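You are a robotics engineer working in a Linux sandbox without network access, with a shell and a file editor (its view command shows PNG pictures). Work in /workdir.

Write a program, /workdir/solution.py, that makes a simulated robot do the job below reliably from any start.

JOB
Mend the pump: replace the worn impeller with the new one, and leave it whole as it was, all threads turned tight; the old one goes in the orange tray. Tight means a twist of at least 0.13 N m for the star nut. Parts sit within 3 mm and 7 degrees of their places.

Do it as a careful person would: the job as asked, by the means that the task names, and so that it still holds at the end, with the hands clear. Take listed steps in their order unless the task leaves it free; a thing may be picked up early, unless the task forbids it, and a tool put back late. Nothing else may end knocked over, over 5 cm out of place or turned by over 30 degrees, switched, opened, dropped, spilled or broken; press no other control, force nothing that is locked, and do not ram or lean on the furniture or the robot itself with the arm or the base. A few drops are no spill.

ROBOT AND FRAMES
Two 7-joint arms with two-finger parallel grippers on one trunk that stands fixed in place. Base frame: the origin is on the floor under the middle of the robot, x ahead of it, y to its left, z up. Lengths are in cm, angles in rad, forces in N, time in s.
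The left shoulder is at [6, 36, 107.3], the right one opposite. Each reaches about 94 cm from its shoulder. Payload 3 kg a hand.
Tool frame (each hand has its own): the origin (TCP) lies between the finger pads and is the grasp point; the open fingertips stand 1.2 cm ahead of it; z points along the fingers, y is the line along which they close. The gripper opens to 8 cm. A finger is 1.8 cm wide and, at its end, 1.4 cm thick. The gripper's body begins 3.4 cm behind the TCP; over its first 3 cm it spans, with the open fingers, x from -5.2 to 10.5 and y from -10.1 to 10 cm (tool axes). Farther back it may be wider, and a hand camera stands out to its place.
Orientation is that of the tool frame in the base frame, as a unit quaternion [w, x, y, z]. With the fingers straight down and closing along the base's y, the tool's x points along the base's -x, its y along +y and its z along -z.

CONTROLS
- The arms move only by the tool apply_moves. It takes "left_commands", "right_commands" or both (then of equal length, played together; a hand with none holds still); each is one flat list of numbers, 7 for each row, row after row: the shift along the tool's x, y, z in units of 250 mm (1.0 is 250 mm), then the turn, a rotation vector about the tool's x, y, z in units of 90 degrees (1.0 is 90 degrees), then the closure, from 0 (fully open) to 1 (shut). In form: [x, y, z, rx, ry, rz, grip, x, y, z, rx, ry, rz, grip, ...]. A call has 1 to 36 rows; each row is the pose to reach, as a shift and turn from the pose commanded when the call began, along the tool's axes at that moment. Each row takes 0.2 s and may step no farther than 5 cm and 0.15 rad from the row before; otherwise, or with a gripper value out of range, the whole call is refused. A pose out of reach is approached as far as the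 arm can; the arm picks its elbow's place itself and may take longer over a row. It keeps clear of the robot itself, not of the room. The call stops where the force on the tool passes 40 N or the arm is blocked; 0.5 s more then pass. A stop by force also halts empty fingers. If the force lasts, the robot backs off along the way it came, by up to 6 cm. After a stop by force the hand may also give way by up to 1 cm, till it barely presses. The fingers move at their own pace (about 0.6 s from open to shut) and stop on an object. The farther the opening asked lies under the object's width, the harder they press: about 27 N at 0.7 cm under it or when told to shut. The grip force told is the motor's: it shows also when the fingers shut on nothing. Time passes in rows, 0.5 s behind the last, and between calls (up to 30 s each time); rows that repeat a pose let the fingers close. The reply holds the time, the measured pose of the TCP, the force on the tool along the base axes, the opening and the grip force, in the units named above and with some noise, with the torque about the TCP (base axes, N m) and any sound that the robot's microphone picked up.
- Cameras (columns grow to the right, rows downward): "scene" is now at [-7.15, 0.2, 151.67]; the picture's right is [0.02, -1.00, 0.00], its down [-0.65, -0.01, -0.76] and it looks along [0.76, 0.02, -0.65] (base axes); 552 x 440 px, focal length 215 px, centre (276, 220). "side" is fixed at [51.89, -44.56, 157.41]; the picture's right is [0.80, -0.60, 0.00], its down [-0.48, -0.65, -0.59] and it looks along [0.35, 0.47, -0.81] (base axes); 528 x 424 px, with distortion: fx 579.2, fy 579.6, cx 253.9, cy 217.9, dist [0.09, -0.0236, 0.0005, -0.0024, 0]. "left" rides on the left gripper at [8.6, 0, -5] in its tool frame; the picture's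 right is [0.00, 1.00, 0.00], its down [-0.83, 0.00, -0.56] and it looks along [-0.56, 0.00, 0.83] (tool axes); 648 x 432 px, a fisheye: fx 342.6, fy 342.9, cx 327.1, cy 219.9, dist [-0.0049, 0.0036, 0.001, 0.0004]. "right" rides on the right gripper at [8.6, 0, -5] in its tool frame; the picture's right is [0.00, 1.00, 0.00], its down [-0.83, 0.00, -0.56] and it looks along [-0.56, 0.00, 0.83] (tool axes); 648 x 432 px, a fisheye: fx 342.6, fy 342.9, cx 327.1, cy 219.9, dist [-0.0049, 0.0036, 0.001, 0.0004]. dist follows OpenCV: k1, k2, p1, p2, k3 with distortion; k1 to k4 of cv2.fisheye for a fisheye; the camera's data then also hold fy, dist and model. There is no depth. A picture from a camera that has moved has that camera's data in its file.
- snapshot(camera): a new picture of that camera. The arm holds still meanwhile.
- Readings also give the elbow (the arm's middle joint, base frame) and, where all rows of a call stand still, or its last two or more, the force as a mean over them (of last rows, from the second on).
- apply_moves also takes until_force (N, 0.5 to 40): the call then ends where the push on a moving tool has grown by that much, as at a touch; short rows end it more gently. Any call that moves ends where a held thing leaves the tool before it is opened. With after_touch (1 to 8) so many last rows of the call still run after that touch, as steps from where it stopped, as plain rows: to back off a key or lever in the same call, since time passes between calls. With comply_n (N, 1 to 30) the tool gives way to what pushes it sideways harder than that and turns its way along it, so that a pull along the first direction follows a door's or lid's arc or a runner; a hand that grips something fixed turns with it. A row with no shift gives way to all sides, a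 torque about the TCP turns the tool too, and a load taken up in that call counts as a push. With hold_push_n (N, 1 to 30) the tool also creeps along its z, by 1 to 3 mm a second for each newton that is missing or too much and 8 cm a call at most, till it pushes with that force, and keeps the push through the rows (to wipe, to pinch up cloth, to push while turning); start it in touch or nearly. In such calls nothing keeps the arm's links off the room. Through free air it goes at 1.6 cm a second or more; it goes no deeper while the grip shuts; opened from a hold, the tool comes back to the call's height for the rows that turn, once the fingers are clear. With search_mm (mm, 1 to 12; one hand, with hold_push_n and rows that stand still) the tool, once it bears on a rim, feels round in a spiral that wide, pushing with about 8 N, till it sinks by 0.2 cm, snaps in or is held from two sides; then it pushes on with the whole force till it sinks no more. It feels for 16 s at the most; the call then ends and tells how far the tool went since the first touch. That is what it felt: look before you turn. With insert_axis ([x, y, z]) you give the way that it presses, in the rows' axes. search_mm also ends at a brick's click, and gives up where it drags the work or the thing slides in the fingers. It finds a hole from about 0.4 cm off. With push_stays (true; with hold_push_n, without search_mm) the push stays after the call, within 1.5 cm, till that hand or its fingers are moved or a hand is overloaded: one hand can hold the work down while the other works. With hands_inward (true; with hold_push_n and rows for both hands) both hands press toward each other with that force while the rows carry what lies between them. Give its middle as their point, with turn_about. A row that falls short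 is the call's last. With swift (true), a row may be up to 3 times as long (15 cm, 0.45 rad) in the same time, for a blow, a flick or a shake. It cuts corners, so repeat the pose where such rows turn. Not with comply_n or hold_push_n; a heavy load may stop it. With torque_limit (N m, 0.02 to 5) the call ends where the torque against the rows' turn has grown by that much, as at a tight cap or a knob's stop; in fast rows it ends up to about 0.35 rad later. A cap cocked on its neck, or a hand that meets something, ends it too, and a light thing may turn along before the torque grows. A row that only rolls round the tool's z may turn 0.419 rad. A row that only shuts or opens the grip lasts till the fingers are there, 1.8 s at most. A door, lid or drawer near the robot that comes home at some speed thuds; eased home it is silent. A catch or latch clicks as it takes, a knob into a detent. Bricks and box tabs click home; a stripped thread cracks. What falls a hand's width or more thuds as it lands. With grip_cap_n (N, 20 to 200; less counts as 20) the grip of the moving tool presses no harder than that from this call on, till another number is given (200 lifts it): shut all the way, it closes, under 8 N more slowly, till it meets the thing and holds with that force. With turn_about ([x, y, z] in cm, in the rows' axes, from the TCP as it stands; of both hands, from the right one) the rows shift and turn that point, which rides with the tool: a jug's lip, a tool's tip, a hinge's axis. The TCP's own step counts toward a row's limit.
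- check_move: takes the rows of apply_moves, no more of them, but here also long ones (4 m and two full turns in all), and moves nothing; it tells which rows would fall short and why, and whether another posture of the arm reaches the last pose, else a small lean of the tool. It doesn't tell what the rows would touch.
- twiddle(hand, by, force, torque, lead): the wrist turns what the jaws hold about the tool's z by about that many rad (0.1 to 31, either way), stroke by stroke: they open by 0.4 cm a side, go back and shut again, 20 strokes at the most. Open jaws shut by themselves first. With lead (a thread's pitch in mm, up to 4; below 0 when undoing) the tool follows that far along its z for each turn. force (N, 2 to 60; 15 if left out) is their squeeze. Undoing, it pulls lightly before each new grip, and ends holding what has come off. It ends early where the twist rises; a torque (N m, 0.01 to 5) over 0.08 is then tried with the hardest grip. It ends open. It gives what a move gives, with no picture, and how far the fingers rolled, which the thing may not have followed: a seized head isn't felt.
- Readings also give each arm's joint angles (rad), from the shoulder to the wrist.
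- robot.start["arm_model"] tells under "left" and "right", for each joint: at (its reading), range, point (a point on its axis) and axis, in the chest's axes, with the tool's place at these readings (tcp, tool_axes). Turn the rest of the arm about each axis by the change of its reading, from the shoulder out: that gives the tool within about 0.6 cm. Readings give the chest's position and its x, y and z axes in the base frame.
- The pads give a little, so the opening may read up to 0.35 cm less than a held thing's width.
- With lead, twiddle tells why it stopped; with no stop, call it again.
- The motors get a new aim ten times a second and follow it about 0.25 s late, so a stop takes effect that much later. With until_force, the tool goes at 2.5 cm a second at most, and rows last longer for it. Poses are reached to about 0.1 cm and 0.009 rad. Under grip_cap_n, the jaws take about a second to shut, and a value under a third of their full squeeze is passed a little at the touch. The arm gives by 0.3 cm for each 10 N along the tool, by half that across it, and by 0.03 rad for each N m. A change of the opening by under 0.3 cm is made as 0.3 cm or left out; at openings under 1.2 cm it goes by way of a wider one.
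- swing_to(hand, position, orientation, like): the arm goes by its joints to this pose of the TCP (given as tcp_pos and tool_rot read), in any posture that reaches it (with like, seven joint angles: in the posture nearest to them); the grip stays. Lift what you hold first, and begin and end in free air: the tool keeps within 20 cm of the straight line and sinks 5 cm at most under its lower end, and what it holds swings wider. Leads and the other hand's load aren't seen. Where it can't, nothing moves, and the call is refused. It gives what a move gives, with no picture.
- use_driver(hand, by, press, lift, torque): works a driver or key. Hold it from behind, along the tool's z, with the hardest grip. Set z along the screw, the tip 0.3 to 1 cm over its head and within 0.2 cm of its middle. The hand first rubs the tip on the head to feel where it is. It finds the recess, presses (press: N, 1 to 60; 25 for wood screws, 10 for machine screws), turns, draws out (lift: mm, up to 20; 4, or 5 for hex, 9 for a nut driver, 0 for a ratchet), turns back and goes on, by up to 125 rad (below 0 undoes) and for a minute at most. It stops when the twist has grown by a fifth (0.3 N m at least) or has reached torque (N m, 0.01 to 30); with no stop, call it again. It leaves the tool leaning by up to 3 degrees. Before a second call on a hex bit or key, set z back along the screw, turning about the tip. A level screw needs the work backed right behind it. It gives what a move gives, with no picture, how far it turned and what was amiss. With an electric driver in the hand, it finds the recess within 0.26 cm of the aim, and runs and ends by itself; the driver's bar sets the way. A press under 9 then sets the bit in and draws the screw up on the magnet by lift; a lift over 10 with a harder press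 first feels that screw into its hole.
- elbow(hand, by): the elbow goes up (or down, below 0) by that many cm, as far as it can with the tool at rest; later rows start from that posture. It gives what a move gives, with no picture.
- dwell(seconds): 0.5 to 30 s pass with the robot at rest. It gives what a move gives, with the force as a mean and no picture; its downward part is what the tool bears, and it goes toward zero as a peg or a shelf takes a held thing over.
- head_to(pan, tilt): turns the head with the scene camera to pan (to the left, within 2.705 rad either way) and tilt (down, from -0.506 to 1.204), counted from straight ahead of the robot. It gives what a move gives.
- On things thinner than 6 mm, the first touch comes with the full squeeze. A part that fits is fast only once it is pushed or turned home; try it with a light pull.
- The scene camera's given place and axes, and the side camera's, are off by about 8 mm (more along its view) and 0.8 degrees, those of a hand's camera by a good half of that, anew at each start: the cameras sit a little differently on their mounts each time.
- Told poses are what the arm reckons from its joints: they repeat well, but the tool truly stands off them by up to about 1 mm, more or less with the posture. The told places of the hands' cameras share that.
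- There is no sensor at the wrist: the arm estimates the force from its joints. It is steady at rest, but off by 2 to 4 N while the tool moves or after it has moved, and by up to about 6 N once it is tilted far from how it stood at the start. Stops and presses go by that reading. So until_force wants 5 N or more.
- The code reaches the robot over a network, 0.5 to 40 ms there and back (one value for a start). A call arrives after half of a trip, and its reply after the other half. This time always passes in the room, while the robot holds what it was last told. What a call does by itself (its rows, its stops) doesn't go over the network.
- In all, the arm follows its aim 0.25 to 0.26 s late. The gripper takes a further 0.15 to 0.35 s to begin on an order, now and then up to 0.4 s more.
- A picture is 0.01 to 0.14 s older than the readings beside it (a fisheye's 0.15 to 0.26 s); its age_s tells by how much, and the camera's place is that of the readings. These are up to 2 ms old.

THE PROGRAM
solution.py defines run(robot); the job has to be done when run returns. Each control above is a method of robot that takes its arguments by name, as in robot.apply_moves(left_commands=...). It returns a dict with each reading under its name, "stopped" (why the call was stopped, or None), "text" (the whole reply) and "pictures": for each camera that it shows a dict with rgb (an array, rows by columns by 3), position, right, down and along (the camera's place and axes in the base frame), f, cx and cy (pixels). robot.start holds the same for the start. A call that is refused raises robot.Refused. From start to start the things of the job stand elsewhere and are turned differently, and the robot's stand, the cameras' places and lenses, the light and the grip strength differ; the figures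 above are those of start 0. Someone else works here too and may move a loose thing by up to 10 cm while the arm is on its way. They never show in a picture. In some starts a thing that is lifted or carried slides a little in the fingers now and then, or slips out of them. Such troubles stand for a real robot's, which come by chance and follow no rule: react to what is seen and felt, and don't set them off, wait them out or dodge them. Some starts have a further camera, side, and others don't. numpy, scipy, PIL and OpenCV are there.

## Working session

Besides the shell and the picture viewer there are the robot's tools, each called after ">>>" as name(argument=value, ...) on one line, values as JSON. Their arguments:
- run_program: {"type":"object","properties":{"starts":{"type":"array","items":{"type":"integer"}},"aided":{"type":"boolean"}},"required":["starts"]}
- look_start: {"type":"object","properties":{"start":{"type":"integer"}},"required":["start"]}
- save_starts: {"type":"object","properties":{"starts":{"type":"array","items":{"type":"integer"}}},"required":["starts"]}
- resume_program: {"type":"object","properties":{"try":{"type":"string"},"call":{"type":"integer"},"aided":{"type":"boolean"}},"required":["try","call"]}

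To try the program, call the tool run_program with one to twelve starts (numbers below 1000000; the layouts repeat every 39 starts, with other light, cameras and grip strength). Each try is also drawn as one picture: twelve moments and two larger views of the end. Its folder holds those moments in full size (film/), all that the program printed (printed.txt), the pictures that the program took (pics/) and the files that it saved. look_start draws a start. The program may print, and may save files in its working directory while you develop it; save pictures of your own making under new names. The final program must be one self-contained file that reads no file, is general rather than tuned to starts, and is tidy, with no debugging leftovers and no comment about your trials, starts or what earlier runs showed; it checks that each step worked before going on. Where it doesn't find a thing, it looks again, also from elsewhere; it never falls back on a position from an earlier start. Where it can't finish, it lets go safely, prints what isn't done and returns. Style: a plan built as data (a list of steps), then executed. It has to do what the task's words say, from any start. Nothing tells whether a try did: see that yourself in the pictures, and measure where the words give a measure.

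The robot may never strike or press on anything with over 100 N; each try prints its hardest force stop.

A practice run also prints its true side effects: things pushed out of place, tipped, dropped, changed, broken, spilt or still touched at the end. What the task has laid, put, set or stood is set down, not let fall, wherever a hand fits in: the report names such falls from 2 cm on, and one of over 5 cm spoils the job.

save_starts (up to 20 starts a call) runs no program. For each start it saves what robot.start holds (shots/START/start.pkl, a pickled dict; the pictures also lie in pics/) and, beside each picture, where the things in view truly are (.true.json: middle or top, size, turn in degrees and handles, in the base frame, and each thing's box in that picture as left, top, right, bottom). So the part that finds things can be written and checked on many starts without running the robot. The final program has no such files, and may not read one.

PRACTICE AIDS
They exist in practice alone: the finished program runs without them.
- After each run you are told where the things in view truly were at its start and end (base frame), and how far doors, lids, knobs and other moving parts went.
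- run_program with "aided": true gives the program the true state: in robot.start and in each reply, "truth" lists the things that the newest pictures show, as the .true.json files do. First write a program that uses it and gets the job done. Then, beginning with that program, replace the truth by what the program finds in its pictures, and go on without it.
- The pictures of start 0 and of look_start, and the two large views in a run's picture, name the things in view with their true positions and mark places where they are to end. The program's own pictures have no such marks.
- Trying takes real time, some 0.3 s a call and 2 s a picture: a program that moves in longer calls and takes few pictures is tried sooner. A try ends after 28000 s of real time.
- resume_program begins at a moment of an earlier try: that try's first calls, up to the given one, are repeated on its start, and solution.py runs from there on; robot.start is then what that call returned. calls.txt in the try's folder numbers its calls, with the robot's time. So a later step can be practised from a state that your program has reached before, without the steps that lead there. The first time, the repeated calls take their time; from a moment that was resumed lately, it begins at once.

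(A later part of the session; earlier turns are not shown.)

View /workdir/dev/v.png

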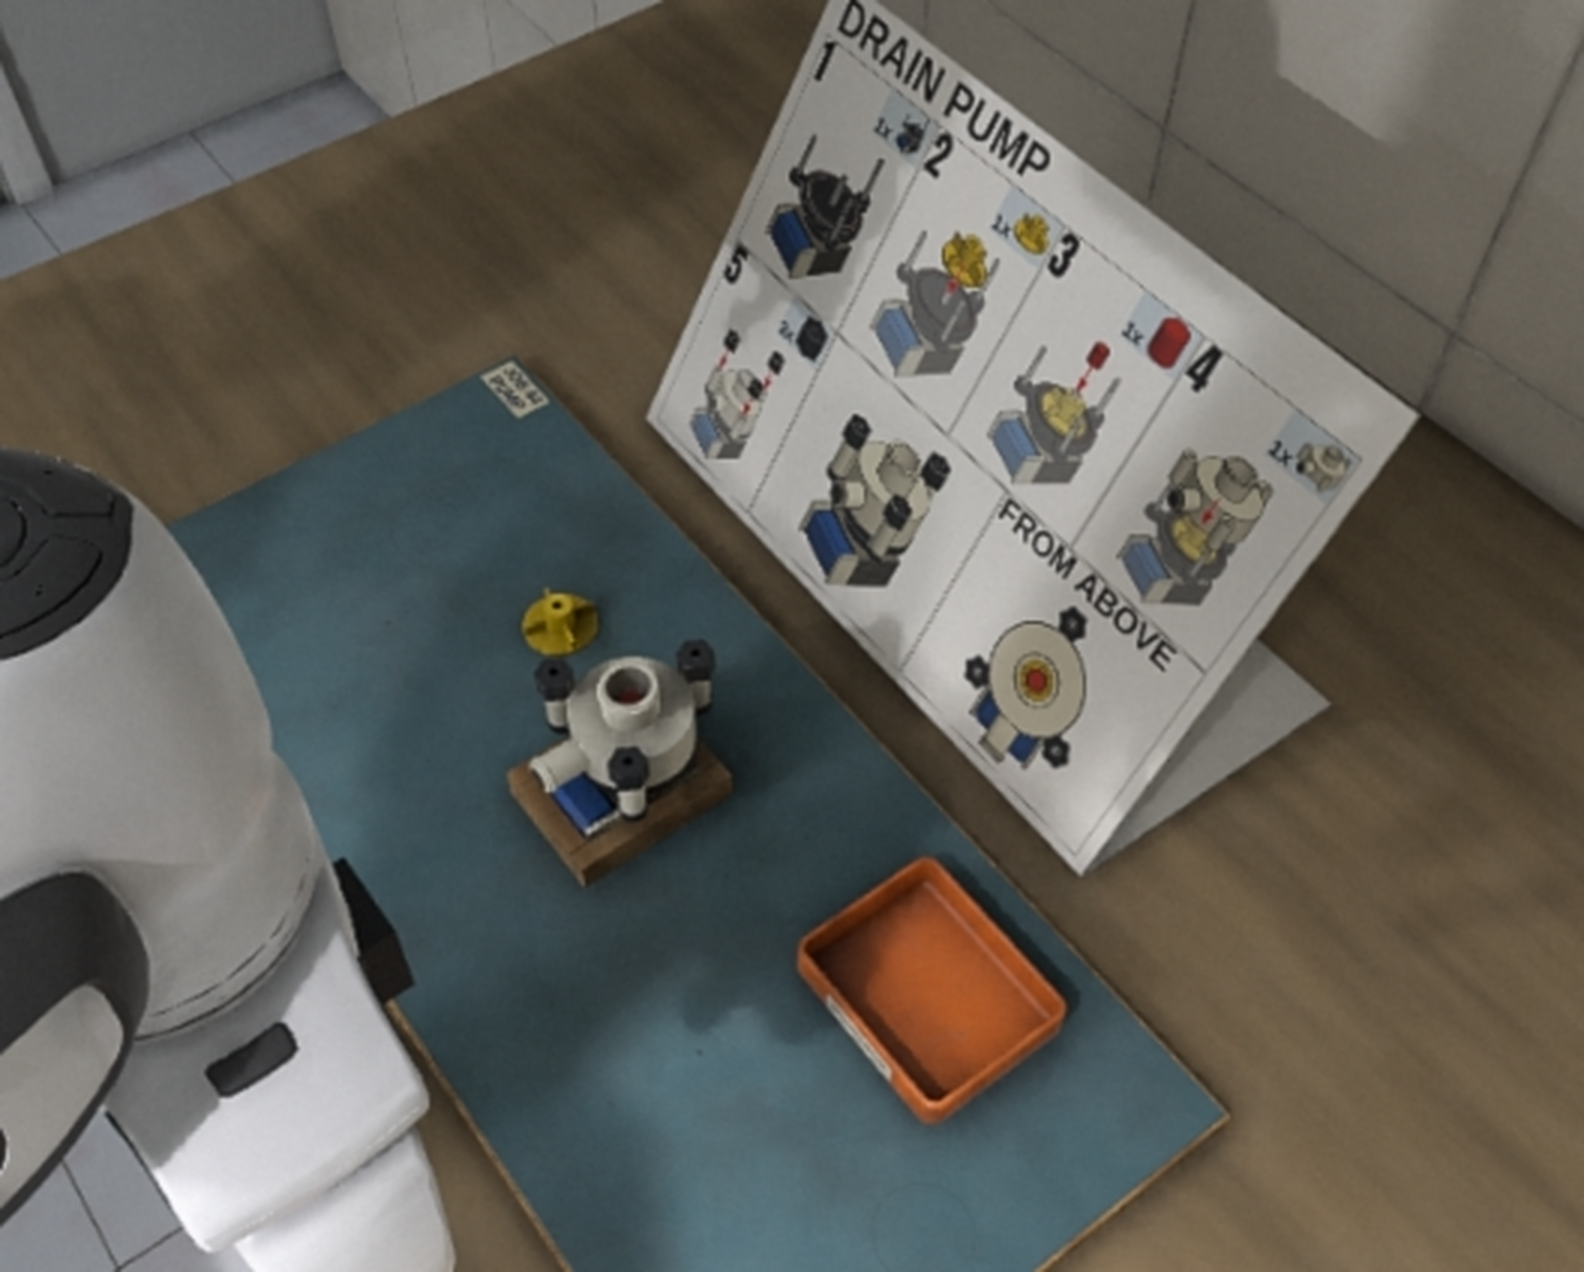

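```bash
cd /workdir; cat > dev/mont.py <<'E'
import sys
from PIL import Image, ImageDraw
def mont(files,out,cols=4,scale=1.0,crop=None,labels=None):
    ims=[Image.open(f).convert('RGB') if isinstance(f,str) else Image.fromarray(f) for f in files]
    if crop: ims=[i.crop(crop) for i in ims]
    ims=[i.resize((int(i.width*scale),int(i.height*scale)),Image.LANCZOS) for i in ims]
    w=max(i.width for i in ims);h=max(i.height for i in ims)
    rows=(len(ims)+cols-1)//cols
    M=Image.new('RGB',(w*cols,h*rows))
    d=ImageDraw.Draw(M)
    for k,i in enumerate(ims):
        M.paste(i,((k%cols)*w,(k//cols)*h))
        lab=labels[k] if labels else (files[k][-30:] if isinstance(files[k],str) else str(k))
        d.text(((k%cols)*w+2,(k//cols)*h+2),str(lab),fill=(255,255,0))
    M.save(out)
E
python3 -c "
import sys; sys.path.insert(0,'dev')
from mont import mont
mont([f'shots/{s}/pics/000_side.png' for s in range(1,13)],'dev/v.png',4,0.9)
mont([f'shots/{s}/pics/000_right.png' for s in range(1,13)],'dev/v2.png',4,0.7)
"
```

```text
(no output)
```

View /workdir/dev/v.png

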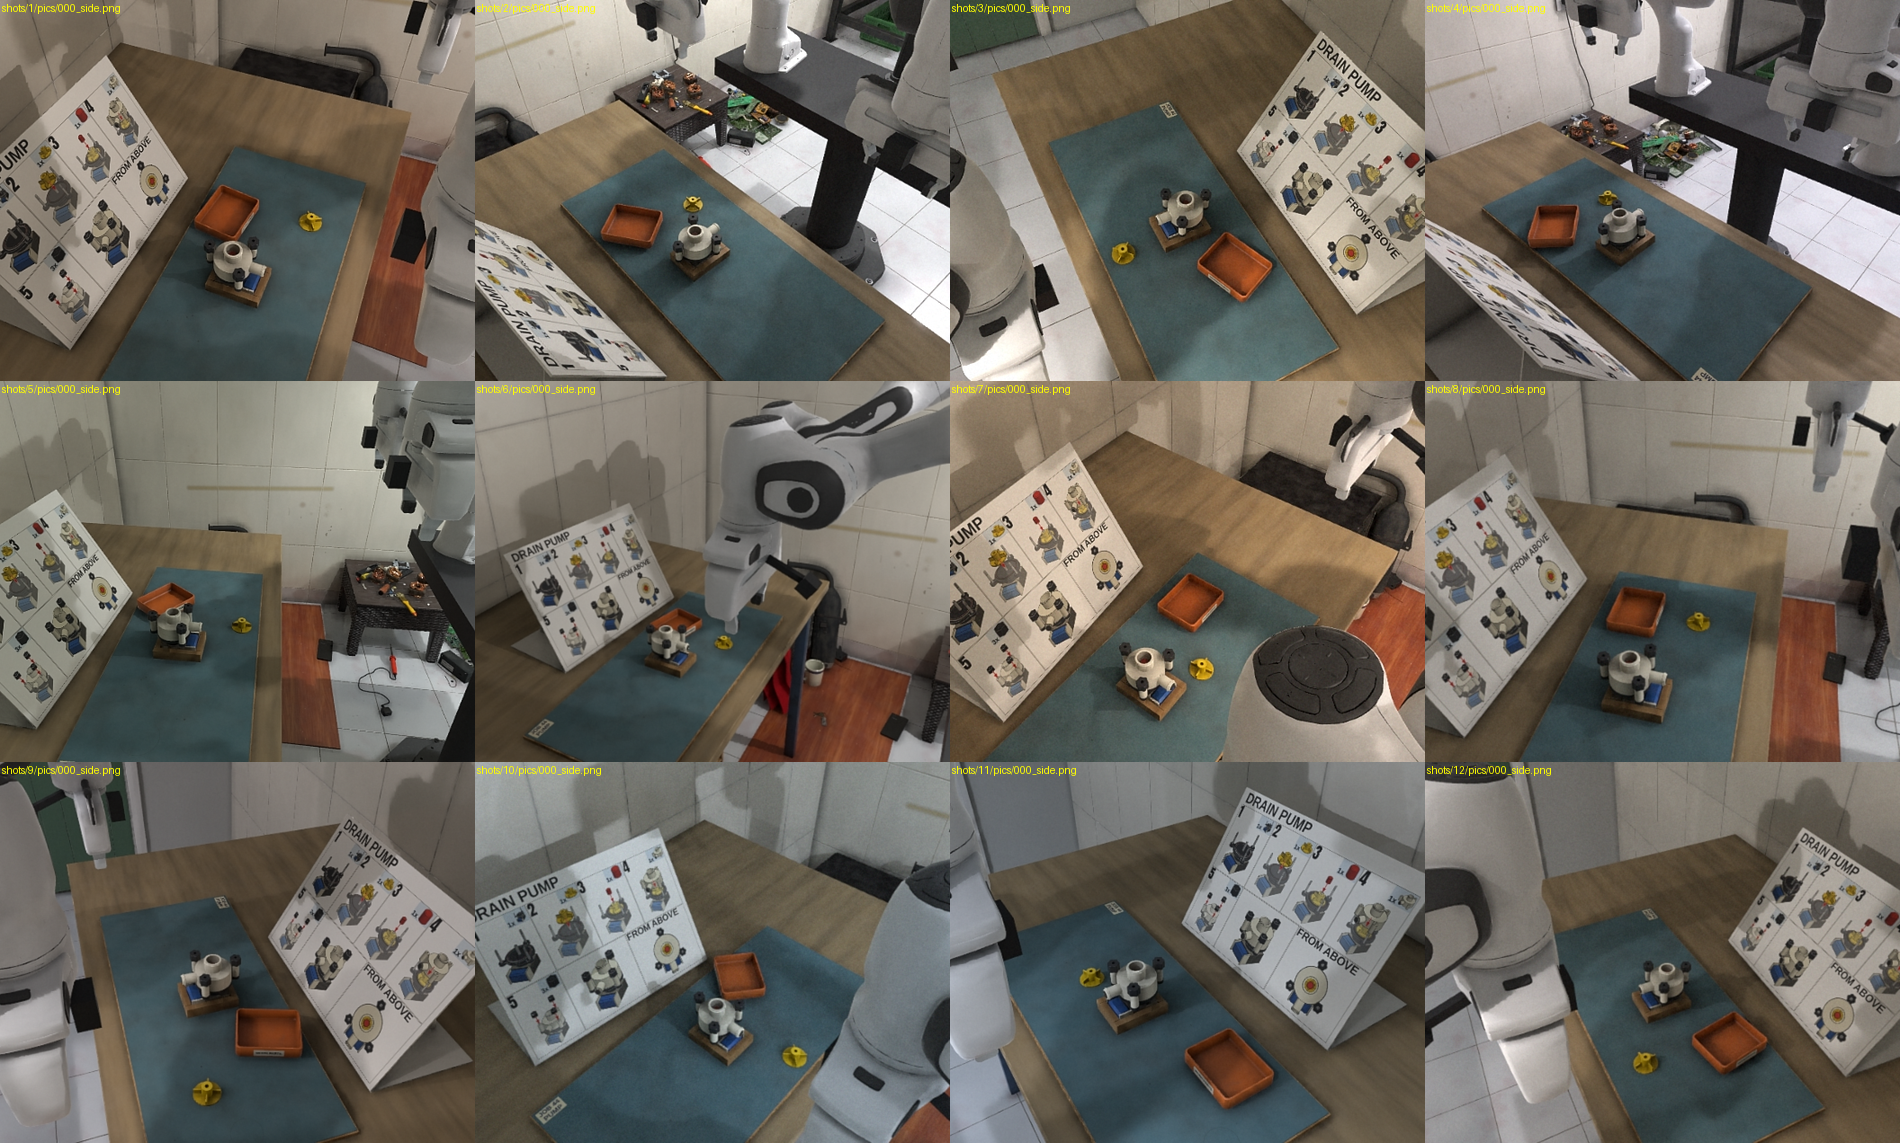

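View /workdir/dev/v2.png

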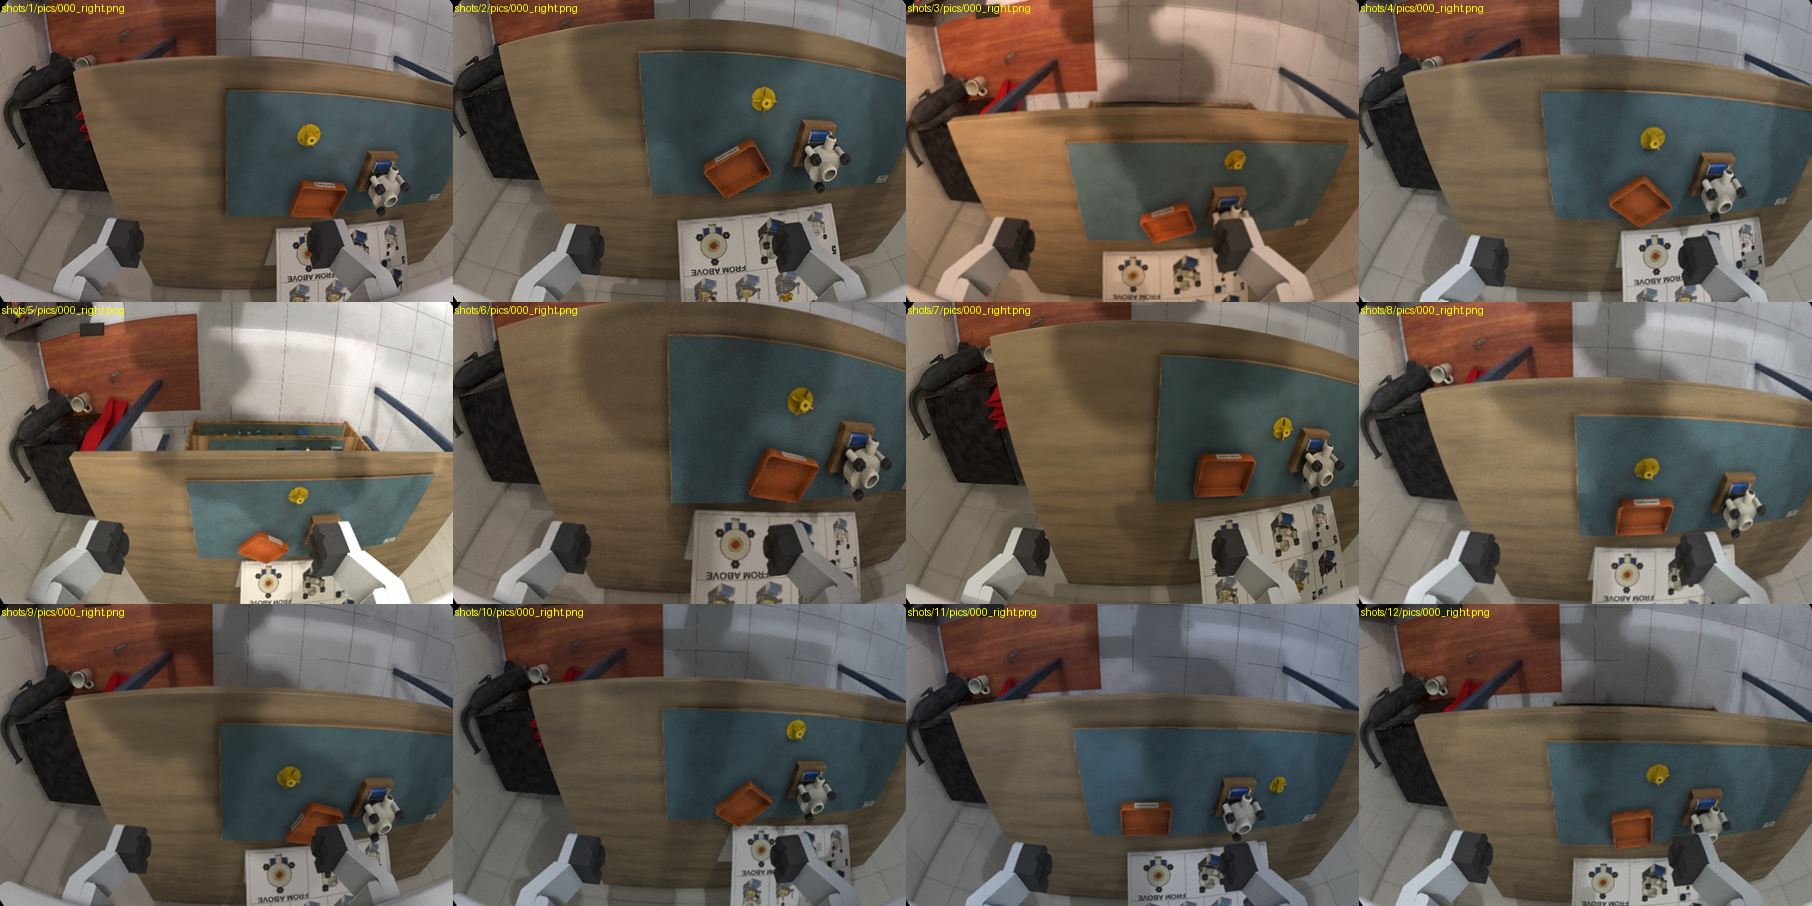

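```bash
cd /workdir; cat > dev/lib.py <<'E'
import numpy as np, cv2, math, pickle
from scipy.spatial.transform import Rotation as Rot

def qmat(q):
    return Rot.from_quat([q[1],q[2],q[3],q[0]]).as_matrix()
def rv(v): return Rot.from_rotvec(np.asarray(v,float)).as_matrix()
DOWN=np.diag([-1.,1.,-1.])
def down(yaw=0.0,tilt=0.0):
    """fingers down; yaw about base z; tilt>0: fingers point forward (away from camera side)"""
    return rv([0,0,yaw])@rv([0,-tilt,0])@DOWN

class Arm:
    def __init__(s,robot,hand):
        s.r=robot; s.h=hand; s.last=robot.start; s.grip=1-s.last[hand+'_finger_gap']/8.0
        s.grip=min(1,max(0,s.grip)); s.n=0
    def get(s,k): return s.last[s.h+'_'+k]
    @property
    def p(s): return np.array(s.get('tcp_pos'),float)
    @property
    def R(s): return qmat(s.get('tool_rot'))
    def rows(s,poses,grips=None):
        p0,R0=s.p,s.R; out=[]
        for i,(p,R) in enumerate(poses):
            d=R0.T@(np.asarray(p)-p0)/25.0
            w=Rot.from_matrix(R0.T@R).as_rotvec()/(np.pi/2)
            out+=list(d)+list(w)+[s.grip if grips is None else grips[i]]
        return [float(x) for x in out]
    def call(s,rows,**kw):
        s.last=s.r.apply_moves(**{s.h+'_commands':rows},**kw); return s.last
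    def go(s,p,R=None,step=4.0,turn=0.13,hold=0,**kw):
        p=np.asarray(p,float); R=s.R if R is None else R
        for _ in range(6):
            p0,R0=s.p,s.R
            w=Rot.from_matrix(R0.T@R).as_rotvec()
            n=max(1,int(np.ceil(max(np.linalg.norm(p-p0)/step,np.linalg.norm(w)/turn))))
            m=min(n,36-hold)
            poses=[(p0+(p-p0)*k/n,R0@rv(w*k/n)) for k in range(1,m+1)]
            poses+=[poses[-1]]*hold
            r=s.call(s.rows(poses),**kw)
            if m==n or r['stopped']: return r
        return r
    def jaw(s,gap,n=1,**kw):
        s.grip=float(np.clip(1-gap/8.0,0,1))
        return s.call([0,0,0,0,0,0,s.grip]*n,**kw)
    def check(s,p,R):
        return s.r.check_move(**{s.h+'_commands':s.rows([(p,R)])})
    def snap(s,cam=None):
        s.last=s.r.snapshot(camera=cam or s.h); return s.last['pictures'][cam or s.h]
    def say(s,tag):
        f=lambda k: np.round(s.get(k),3).tolist()
        print(tag,'t',s.last['time_s'],'p',f('tcp_pos'),'z',np.round(s.R[:,2],3).tolist(),'F',f('force'),'T',f('torque'),'gap',s.get('finger_gap'),'gf',s.get('grasp_force'),'stop',s.last['stopped'])
def thing(r,name):
    return [t for t in r['truth'] if t['name']==name]
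E
cat > dev/e1.py <<'E'
def run(robot):
    L=Arm(robot,'left')
    print(type(robot.start['truth']), robot.start['truth'])
    print([a for a in dir(robot) if not a.startswith('_')])
    for p in ([77,1,83],[81.2,1,83.1],[74.6,-2.5,83.1],[81.5,-18.5,78],[77,1,92]):
        for t in (0,):
            r=L.check(p,down(-0.4,t)); print(p,t,r['text'])
    Rr=Arm(robot,'right')
    print(Rr.check([81.2,1,83.1],down(0.4))['text'])
    L.go([70,1,100],down(0)); print(L.last['text'], L.last.keys()); 
    L.snap()
    L.go([76,1,90],down(0)); L.say('a'); L.snap()
    L.go([72,1,90],down(0,0.5)); L.say('a'); L.snap()
    L.go([70,1,84],down(0,0.7)); L.say('a'); L.snap()
    L.go([70,1,95],down(0,0.0))
    L.go([79.4,12.8,92],down(0,0.0))
    L.go([79.4,12.8,80],down(0,0.0)); L.say('imp'); L.snap()
    L.go([79.4,12.8,84],down(0,-0.4)); L.say('imp'); L.snap()
    L.go([79.4,12.8,100],down(0,0.0))
    L.go([82,1,96],down(0,0.5)); L.say('sheet'); L.snap()
    L.go([70,1,100],down(0,0.0))
E
cat dev/lib.py dev/e1.py > solution.py
```

```text
(no output)
```

>>> run_program(starts=[0], aided=true)

```text
start 0: the program crashed; ended at 3 s after 8 calls; force stops 0; side effects: none; picture: runs/003_start0/film.png
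truly, at the start (base frame, cm): new impeller middle [79.4, 12.8, 76.1], turned -102.0 degrees; pump housing middle [76.5, 1.0, 82.0], turned -90.0 degrees; impeller keeper middle [77.0, 1.0, 82.4], turned -90.0 degrees; star nut middle [81.2, 1.0, 83.1], turned -90.0 degrees; star nut middle [74.6, 4.4, 83.1], turned -90.0 degrees; star nut middle [74.6, -2.5, 83.1], turned -90.0 degrees; pump scrap top [81.5, -18.5, 75.5], turned -90.0 degrees; drain pump motor middle [77.1, 1.0, 79.2], turned -90.0 degrees; orange tray middle [81.5, -18.5, 76.3], turned -90.0 degrees; pump job board middle [74.5, 1.0, 75.5], turned -90.0 degrees
truly, at the end (base frame, cm): new impeller middle [79.4, 12.8, 76.1], turned -102.0 degrees; pump housing middle [76.5, 1.0, 82.0], turned -90.0 degrees; impeller keeper middle [77.0, 1.0, 82.4], turned -90.0 degrees; star nut middle [81.2, 1.0, 83.1], turned -90.0 degrees; star nut middle [74.6, 4.4, 83.1], turned -90.0 degrees; star nut middle [74.6, -2.5, 83.1], turned -90.0 degrees; pump scrap top [81.5, -18.5, 75.5], turned -90.0 degrees; drain pump motor middle [77.1, 1.0, 79.2], turned -90.0 degrees; pump job board middle [74.5, 1.0, 75.5], turned -90.0 degrees; orange tray middle [81.5, -18.5, 76.3], turned -90.0 degrees; drain pump leaflet middle [102.7, 3.1, 87.3], turned -91.0 degrees
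 the tool turned by [-0.209, -0.489, 0.0] rad about the base axes)
[74.6, -2.5, 83.1] 0 every row is in reach
[81.5, -18.5, 78] 0 left hand would fall short: row 1 (row 1: the arm is stretched; short by 15.6 cm and 0.087 rad; no clear posture reaches the last pose from here)
[77, 1, 92] 0 every row is in reach
right hand would fall short: row 1 (row 1: the arm is stretched; short by 3.6 cm and 0.035 rad; no clear posture reaches the last pose from here; it does with the tool turned by [0.209, -0.489, 0.0] rad about the base axes)
time_s: 2.6
left_tcp_pos: [69.97, 1.0, 99.92]
left_tool_rot: [-0.002, 0.0, 1.0, 0.001]
left_force: [-2.0, 2.4, 1.3]
left_torque: [-0.04, -0.08, 0.16]
left_finger_gap: 7.99
left_grasp_force: 0.1
left_joint angles: [0.332, 0.656, 0.236, 1.316, -0.154, 1.19, 0.578]
left_elbow: [29.6, 25.81, 127.39]
right_tcp_pos: [52.35, -17.0, 102.42]
right_tool_rot: [0.001, 0.0, 1.0, 0.0]
right_force: [-0.1, 1.1, -0.8]
right_torque: [-0.08, 0.05, -0.05]
right_finger_gap: 7.99
right_grasp_force: 0.0
right_joint angles: [0.3, -0.084, 0.087, 2.295, 0.009, 0.929, 0.382]
right_elbow: [11.1, -33.72, 139.5]
left joints allow a turn about the tool's z of: [4.538, -1.571]
chest position: [0.01, 0.0, 107.29]
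chest axes: [[1.0, 0.0, 0.0002], [0.0, 1.0, -0.0001], [-0.0002, 0.0001, 1.0]]
head pan, tilt: [0.021, 0.709] dict_keys(['stopped', 'text', 'time_s', 'left_tcp_pos', 'left_tool_rot', 'left_force', 'left_torque', 'left_finger_gap', 'left_grasp_force', 'left_joint angles', 'left_elbow', 'right_tcp_pos', 'right_tool_rot', 'right_force', 'right_torque', 'right_finger_gap', 'right_grasp_force', 'right_joint angles', 'right_elbow', "left joints allow a turn about the tool's z of", 'chest position', 'chest axes', 'head pan, tilt', 'truth', 'pictures'])
Traceback (most recent call last):
  File "solution.py", line 65, in run
    L.go([76,1,90],down(0)); L.say('a'); L.snap()
    ~~~~^^^^^^^^^^^^^^^^^^^
  File "solution.py", line 33, in go
    p0,R0=s.p,s.R
          ^^^
  File "solution.py", line 18, in p
    def p(s): return np.array(s.get('tcp_pos'),float)
                              ~~~~~^^^^^^^^^^^
  File "solution.py", line 16, in get
    def get(s,k): return s.last[s.h+'_'+k]
                         ~~~~~~^^^^^^^^^^^
KeyError: 'left_tcp_pos'
```

```bash
cd /workdir; ls -R runs/003_start0 | head -30; head -c 3500 runs/003_start0/printed.txt; cat runs/003_start0/calls.txt | cut -c1-200
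```

```text
runs/003_start0:
calls.txt
film
film.png
pics
printed.txt
solution.py

runs/003_start0/film:
00_0s.png
01_0s.png
02_0s.png
03_0s.png
04_0s.png
05_0s.png
06_3s.png
07_3s.png
08_3s.png
09_3s.png
10_3s.png
11_3s.png

runs/003_start0/pics:
000_left.json
000_left.png
000_right.json
000_right.png
000_scene.json
000_scene.png
000_side.json
<class 'list'> [{'name': 'new impeller', 'centre': [79.4, 12.8, 76.1], 'size': [4.4, 4.4, 2.0], 'yaw': -102.0, 'tilt': 0, 'foot_top_z': [75.1, 77.1]}, {'name': 'pump housing', 'centre': [76.5, 1.0, 82.0], 'size': [8.2, 10.6, 4.7], 'yaw': -90.0, 'tilt': 0, 'foot_top_z': [79.7, 84.4]}, {'name': 'impeller keeper', 'centre': [77.0, 1.0, 82.4], 'size': [1.4, 1.4, 1.4], 'yaw': -90.0, 'tilt': 0, 'foot_top_z': [81.7, 83.1]}, {'name': 'star nut', 'centre': [81.2, 1.0, 83.1], 'size': [2.1, 2.0, 1.4], 'yaw': -90.0, 'tilt': 0, 'foot_top_z': [82.4, 83.8]}, {'name': 'star nut', 'centre': [74.6, 4.4, 83.1], 'size': [2.1, 2.0, 1.4], 'yaw': -90.0, 'tilt': 0, 'foot_top_z': [82.4, 83.8]}, {'name': 'star nut', 'centre': [74.6, -2.5, 83.1], 'size': [2.1, 2.0, 1.4], 'yaw': -90.0, 'tilt': 0, 'foot_top_z': [82.4, 83.8]}, {'name': 'pump scrap', 'top': [81.5, -18.5, 75.5], 'size': [10.4, 8.4], 'yaw': -90.0}, {'name': 'drain pump motor', 'centre': [77.1, 1.0, 79.2], 'size': [8.4, 9.8, 8.2], 'yaw': -90.0, 'tilt': 0, 'foot_top_z': [75.1, 83.3]}, {'name': 'orange tray', 'centre': [81.5, -18.5, 76.3], 'size': [11.0, 9.0, 2.5], 'yaw': -90.0, 'tilt': 0, 'foot_top_z': [75.1, 77.6]}, {'name': 'pump job board', 'centre': [74.5, 1.0, 75.5], 'size': [66.0, 30.0, 3.1], 'yaw': -90.0, 'tilt': 0, 'foot_top_z': [74.0, 77.1]}]
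['Refused', 'start']
[77, 1, 83] 0 every row is in reach
[81.2, 1, 83.1] 0 left hand would fall short: row 1 (row 1: the arm is stretched; short by 2.6 cm and 0.017 rad; no clear posture reaches the last pose from here; it does with the tool turned by [-0.209, -0.489, 0.0] rad about the base axes)
[74.6, -2.5, 83.1] 0 every row is in reach
[81.5, -18.5, 78] 0 left hand would fall short: row 1 (row 1: the arm is stretched; short by 15.6 cm and 0.087 rad; no clear posture reaches the last pose from here)
[77, 1, 92] 0 every row is in reach
right hand would fall short: row 1 (row 1: the arm is stretched; short by 3.6 cm and 0.035 rad; no clear posture reaches the last pose from here; it does with the tool turned by [0.209, -0.489, 0.0] rad about the base axes)
time_s: 2.6
left_tcp_pos: [69.97, 1.0, 99.92]
left_tool_rot: [-0.002, 0.0, 1.0, 0.001]
left_force: [-2.0, 2.4, 1.3]
left_torque: [-0.04, -0.08, 0.16]
left_finger_gap: 7.99
left_grasp_force: 0.1
left_joint angles: [0.332, 0.656, 0.236, 1.316, -0.154, 1.19, 0.578]
left_elbow: [29.6, 25.81, 127.39]
right_tcp_pos: [52.35, -17.0, 102.42]
right_tool_rot: [0.001, 0.0, 1.0, 0.0]
right_force: [-0.1, 1.1, -0.8]
right_torque: [-0.08, 0.05, -0.05]
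right_finger_gap: 7.99
right_grasp_force: 0.0
right_joint angles: [0.3, -0.084, 0.087, 2.295, 0.009, 0.929, 0.382]
right_elbow: [11.1, -33.72, 139.5]
left joints allow a turn about the tool's z of: [4.538, -1.571]
chest position: [0.01, 0.0, 107.29]
chest axes: [[1.0, 0.0, 0.0002], [0.0, 1.0, -0.0001], [-0.0002, 0.0001, 1.0]]
head pan, tilt: [0.021, 0.709] dict_keys(['stopped', 'text', 'time_s', 'left_tcp_pos', 'left_tool_rot', 'left_force', 'left_torque', 'left_finger_gap', 'left_grasp_force', 'left_joint angles', 'left_elbow', 'right_tcp_pos', 'right_tool_rot', 'right_force', 'right_torque', 'right_finger_gap', 'right_grasp_force', 'right_joint angles', 'right_elbow', "left joints allow a turn about the tool's z of", 'chest position', 'chest axes', 'head pan, tilt', 'truth', 'pictures'])
Traceback (most recent call last):
2 0.1 s check_move
3 0.2 s check_move
4 0.2 s check_move
5 0.2 s check_move
6 0.3 s check_move
7 2.6 s apply_moves
8 2.6 s snapshot
```

```bash
cd /workdir; python3 - <<'E'
s=open('dev/lib.py').read()
s=s.replace("""        s.last=s.r.snapshot(camera=cam or s.h); return s.last['pictures'][cam or s.h]""","""        s.shot=s.r.snapshot(camera=cam or s.h); return s.shot['pictures'][cam or s.h]""")
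open('dev/lib.py','w').write(s)
E
cat > dev/e1.py <<'E'
def run(robot):
    L=Arm(robot,'left')
    L.go([70,1,100],down(0)); print(L.last['pictures'].keys())
    L.snap(); print(L.shot.keys(), L.shot['text'])
    L.go([76,1,90],down(0)); L.say('a'); L.snap()
    L.go([72,1,88],down(0,0.5)); L.say('a'); L.snap()
    L.go([69,1,85],down(0,0.7)); L.say('a'); L.snap()
    L.go([70,1,95],down(0,0.0))
    L.go([79.4,12.8,92],down(0,0.0))
    L.go([79.4,12.8,80],down(0,0.0)); L.say('imp'); L.snap()
    L.go([79.4,12.8,100],down(0,0.0))
    L.go([82,3,96],down(0,0.5)); L.say('sheet'); L.snap()
    L.go([70,1,100],down(0,0.0))
E
cat dev/lib.py dev/e1.py > solution.py
```

```text
(no output)
```

>>> run_program(starts=[0], aided=true)

```text
start 0: the program ran to its end; ended at 16 s after 16 calls; force stops 0; side effects: none; picture: runs/004_start0/film.png
truly, at the start (base frame, cm): new impeller middle [79.4, 12.8, 76.1], turned -102.0 degrees; pump housing middle [76.5, 1.0, 82.0], turned -90.0 degrees; impeller keeper middle [77.0, 1.0, 82.4], turned -90.0 degrees; star nut middle [81.2, 1.0, 83.1], turned -90.0 degrees; star nut middle [74.6, 4.4, 83.1], turned -90.0 degrees; star nut middle [74.6, -2.5, 83.1], turned -90.0 degrees; pump scrap top [81.5, -18.5, 75.5], turned -90.0 degrees; drain pump motor middle [77.1, 1.0, 79.2], turned -90.0 degrees; orange tray middle [81.5, -18.5, 76.3], turned -90.0 degrees; pump job board middle [74.5, 1.0, 75.5], turned -90.0 degrees
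truly, at the end (base frame, cm): new impeller middle [79.4, 12.8, 76.1], turned -102.0 degrees; pump housing middle [76.5, 1.0, 82.0], turned -90.0 degrees; impeller keeper middle [77.0, 1.0, 82.4], turned -90.0 degrees; star nut middle [81.2, 1.0, 83.1], turned -90.0 degrees; star nut middle [74.6, 4.4, 83.1], turned -90.0 degrees; star nut middle [74.6, -2.5, 83.1], turned -90.0 degrees; worn impeller middle [77.0, 1.0, 80.7], turned -90.0 degrees; pump scrap top [81.5, -18.5, 75.5], turned -90.0 degrees; drain pump motor middle [77.1, 1.0, 79.2], turned -90.0 degrees; pump job board middle [74.5, 1.0, 75.5], turned -90.0 degrees; orange tray middle [81.5, -18.5, 76.3], turned -90.0 degrees; drain pump leaflet middle [102.7, 3.1, 87.3], turned -91.0 degrees
dict_keys([])
dict_keys(['stopped', 'text', 'taken', 'truth', 'pictures']) taken
a t 3.6 p [76.02, 0.9, 90.18] z [-0.0, -0.002, -1.0] F [-1.4, 0.9, 1.5] T [-0.01, -0.3, 0.1] gap 7.99 gf 0.1 stop None
a t 5.1 p [72.03, 0.97, 87.85] z [0.482, -0.0, -0.876] F [0.8, 0.2, -0.3] T [0.21, -0.09, -0.12] gap 7.99 gf 0.1 stop None
a t 6.2 p [69.0, 1.07, 84.98] z [0.645, 0.003, -0.765] F [0.7, 0.2, -0.1] T [0.17, -0.03, -0.19] gap 7.99 gf 0.2 stop None
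imp t 10.8 p [79.42, 12.88, 79.99] z [0.004, 0.006, -1.0] F [-0.3, 1.5, 0.3] T [0.04, -0.18, 0.22] gap 7.99 gf 0.1 stop None
sheet t 14.1 p [81.9, 3.01, 96.03] z [0.477, 0.002, -0.879] F [0.9, -0.1, 1.1] T [0.29, 0.09, -0.04] gap 7.99 gf 0.0 stop None
```

```bash
cd /workdir; ls runs/004_start0/pics/*.png; python3 -c "
import sys,glob; sys.path.insert(0,'dev')
from mont import mont
f=sorted(glob.glob('runs/004_start0/pics/*_left.png'))[2:]
mont(f[:4],'dev/v.png',2,1.5)
mont(f[4:],'dev/v2.png',1,2)
"
```

```text
runs/004_start0/pics/000_left.png
runs/004_start0/pics/000_right.png
runs/004_start0/pics/000_scene.png
runs/004_start0/pics/000_side.png
runs/004_start0/pics/002_left.png
runs/004_start0/pics/004_left.png
runs/004_start0/pics/007_left.png
runs/004_start0/pics/009_left.png
runs/004_start0/pics/014_left.png
runs/004_start0/pics/017_left.png
```

View /workdir/dev/v.png

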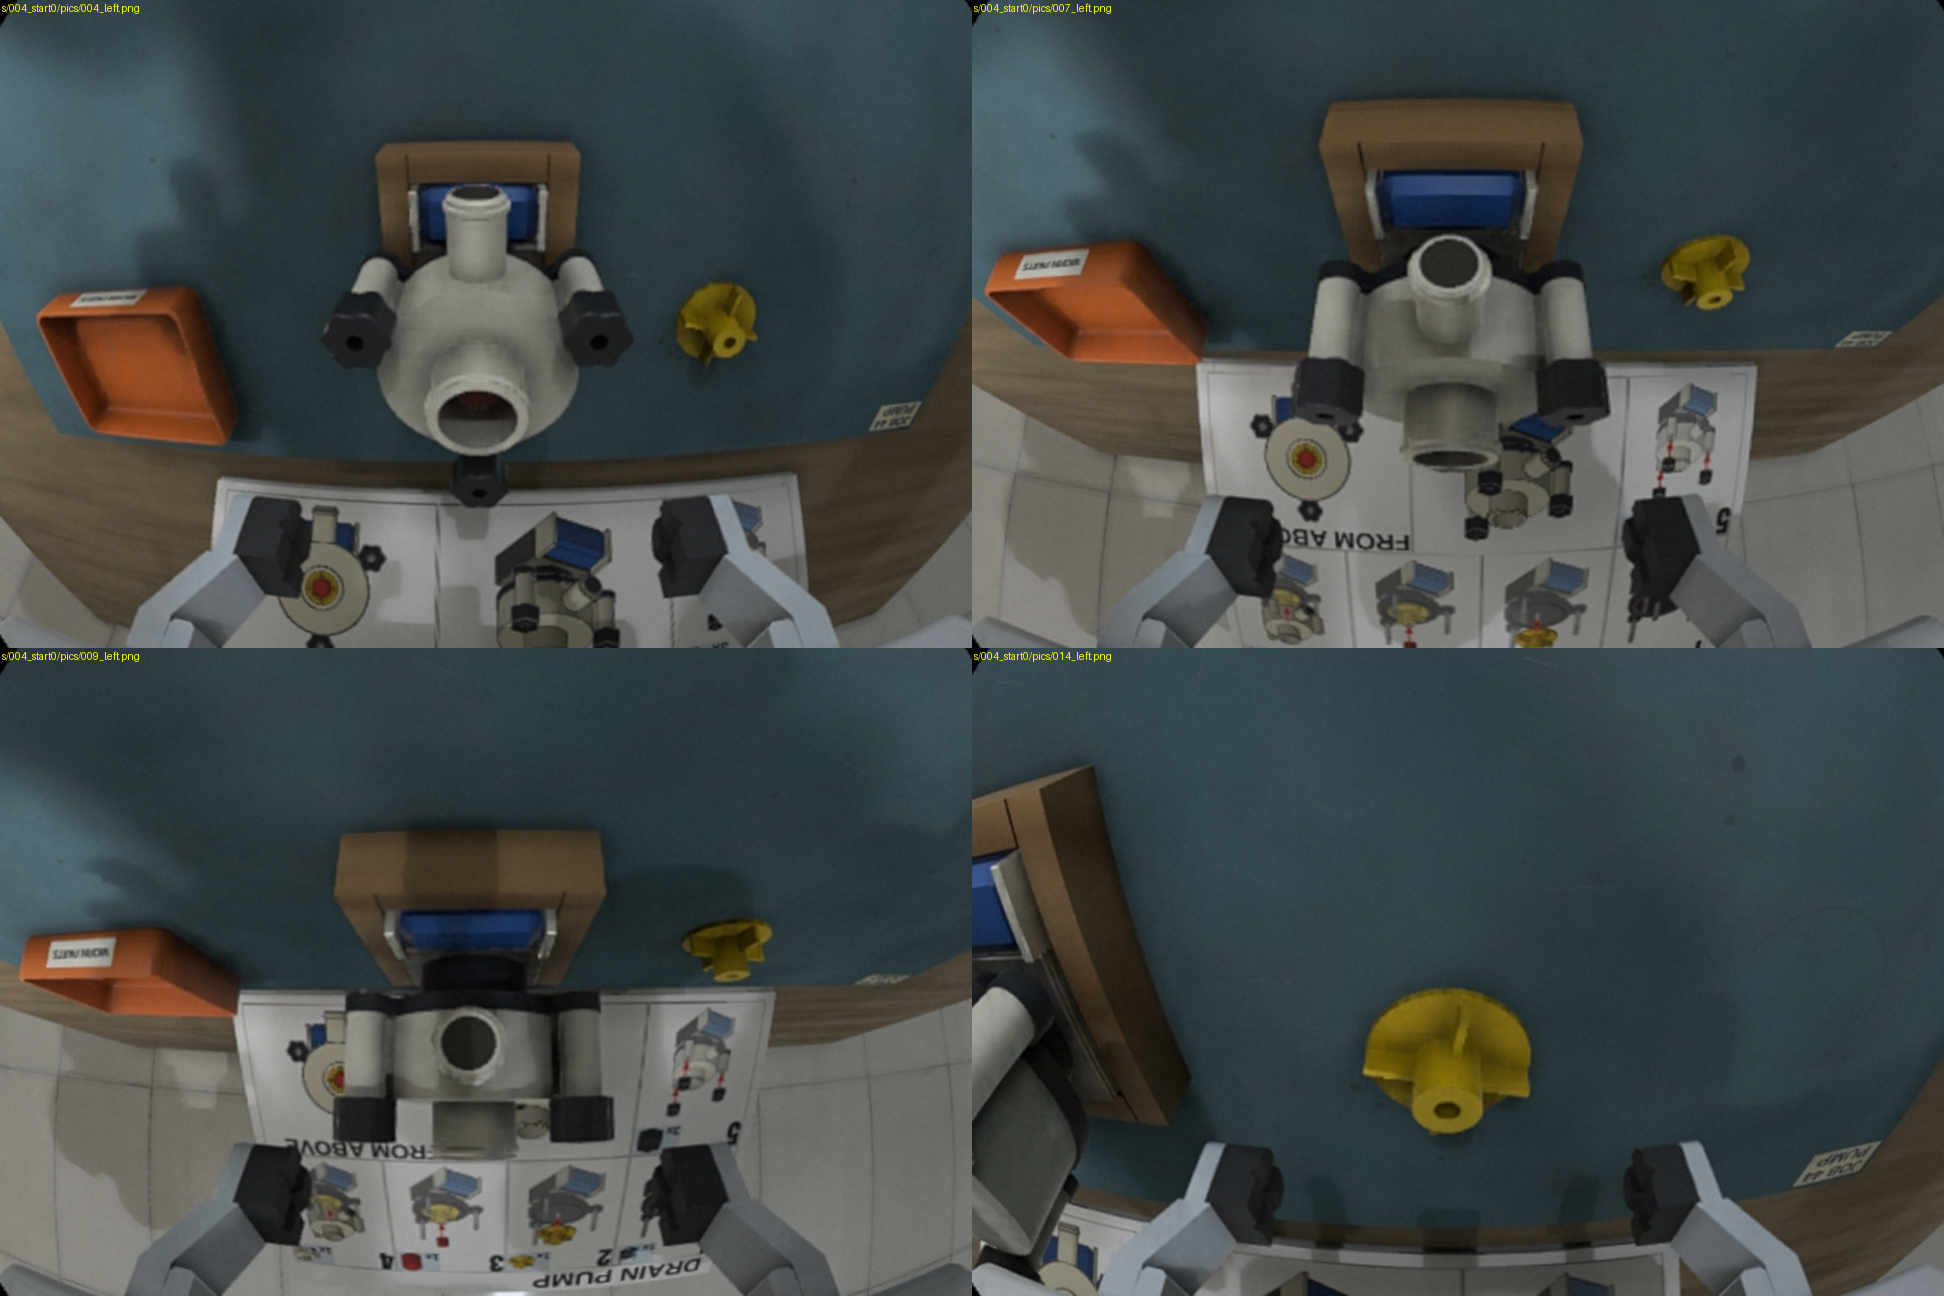

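View /workdir/dev/v2.png

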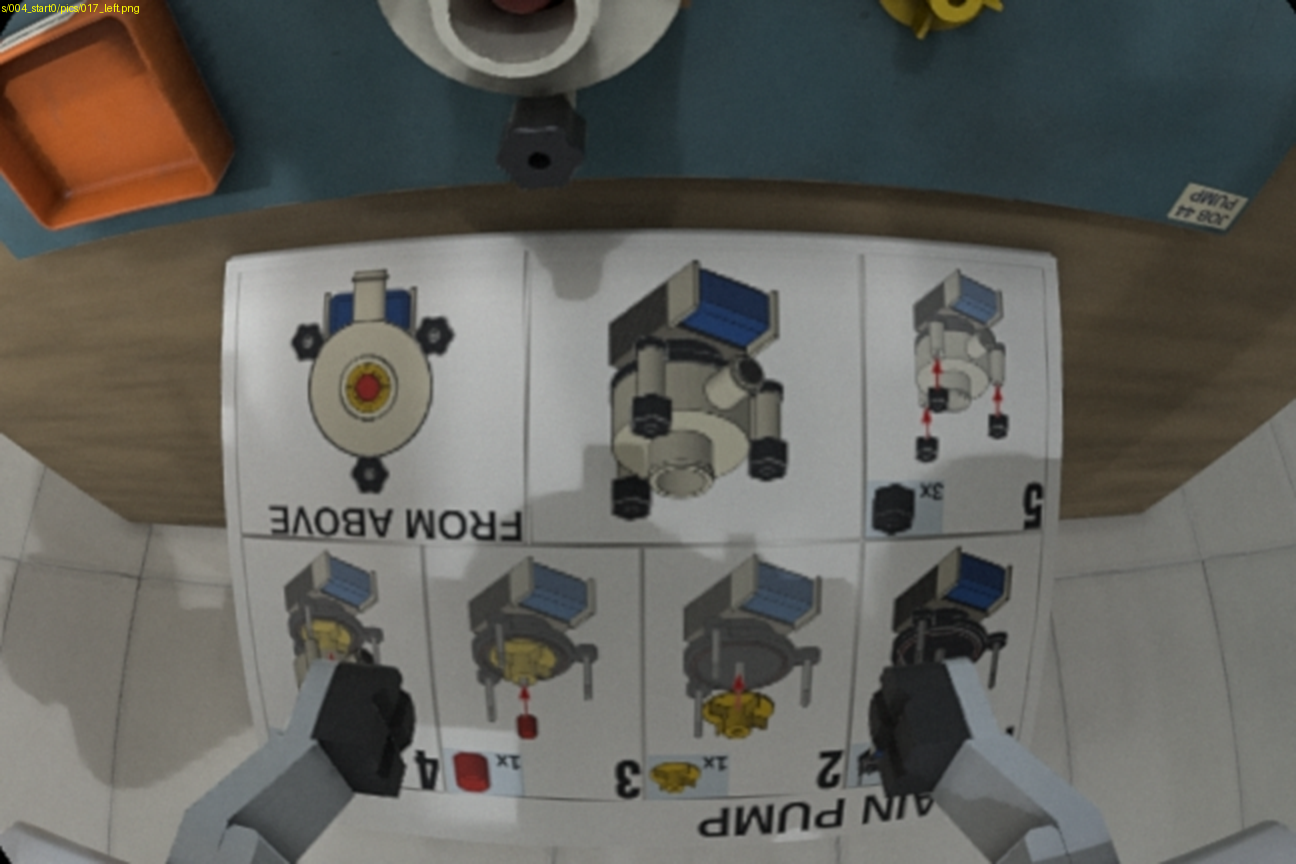

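```bash
cd /workdir; cat > dev/e2.py <<'E'
def tr(r,names=('star nut',)):
    for t in r.get('truth',[]):
        if t['name'] in names: print('    ',t['name'],t.get('centre'),t.get('yaw'),t.get('tilt'))
def run(robot):
    L=Arm(robot,'left')
    n=np.array([77-2.409,1+3.44,83.1])
    yaw=math.radians(30)
    L.go([n[0],n[1],92],down(yaw)); L.jaw(3.0); L.go([n[0],n[1],87],down(yaw),hold=2); L.snap()
    L.go([n[0],n[1],83.85],down(yaw),step=1,hold=2); L.go([n[0],n[1],83.85],down(yaw),step=1,hold=2); L.say('at'); L.snap()
    L.jaw(0,grip_cap_n=20); L.say('grip'); L.snap(); tr(L.shot,('star nut','drain pump motor'))
    for i in range(8):
        L.last=robot.twiddle(hand='left',by=-3.0,lead=-1.0,force=30); print([l for l in L.last['text'].split('\n') if not l.startswith(('right','chest','head'))]); L.say('tw')
        L.snap(); L.snap('side'); tr(L.shot,('star nut','drain pump motor'))
        if L.get('grasp_force')>3: break
    L.grip=1-L.get('finger_gap')/8 if L.get('grasp_force')<3 else 1
    L.go(L.p+[0,0,4],step=1); L.snap(); tr(L.shot)
E
cat dev/lib.py dev/e2.py > solution.py
```

```text
(no output)
```

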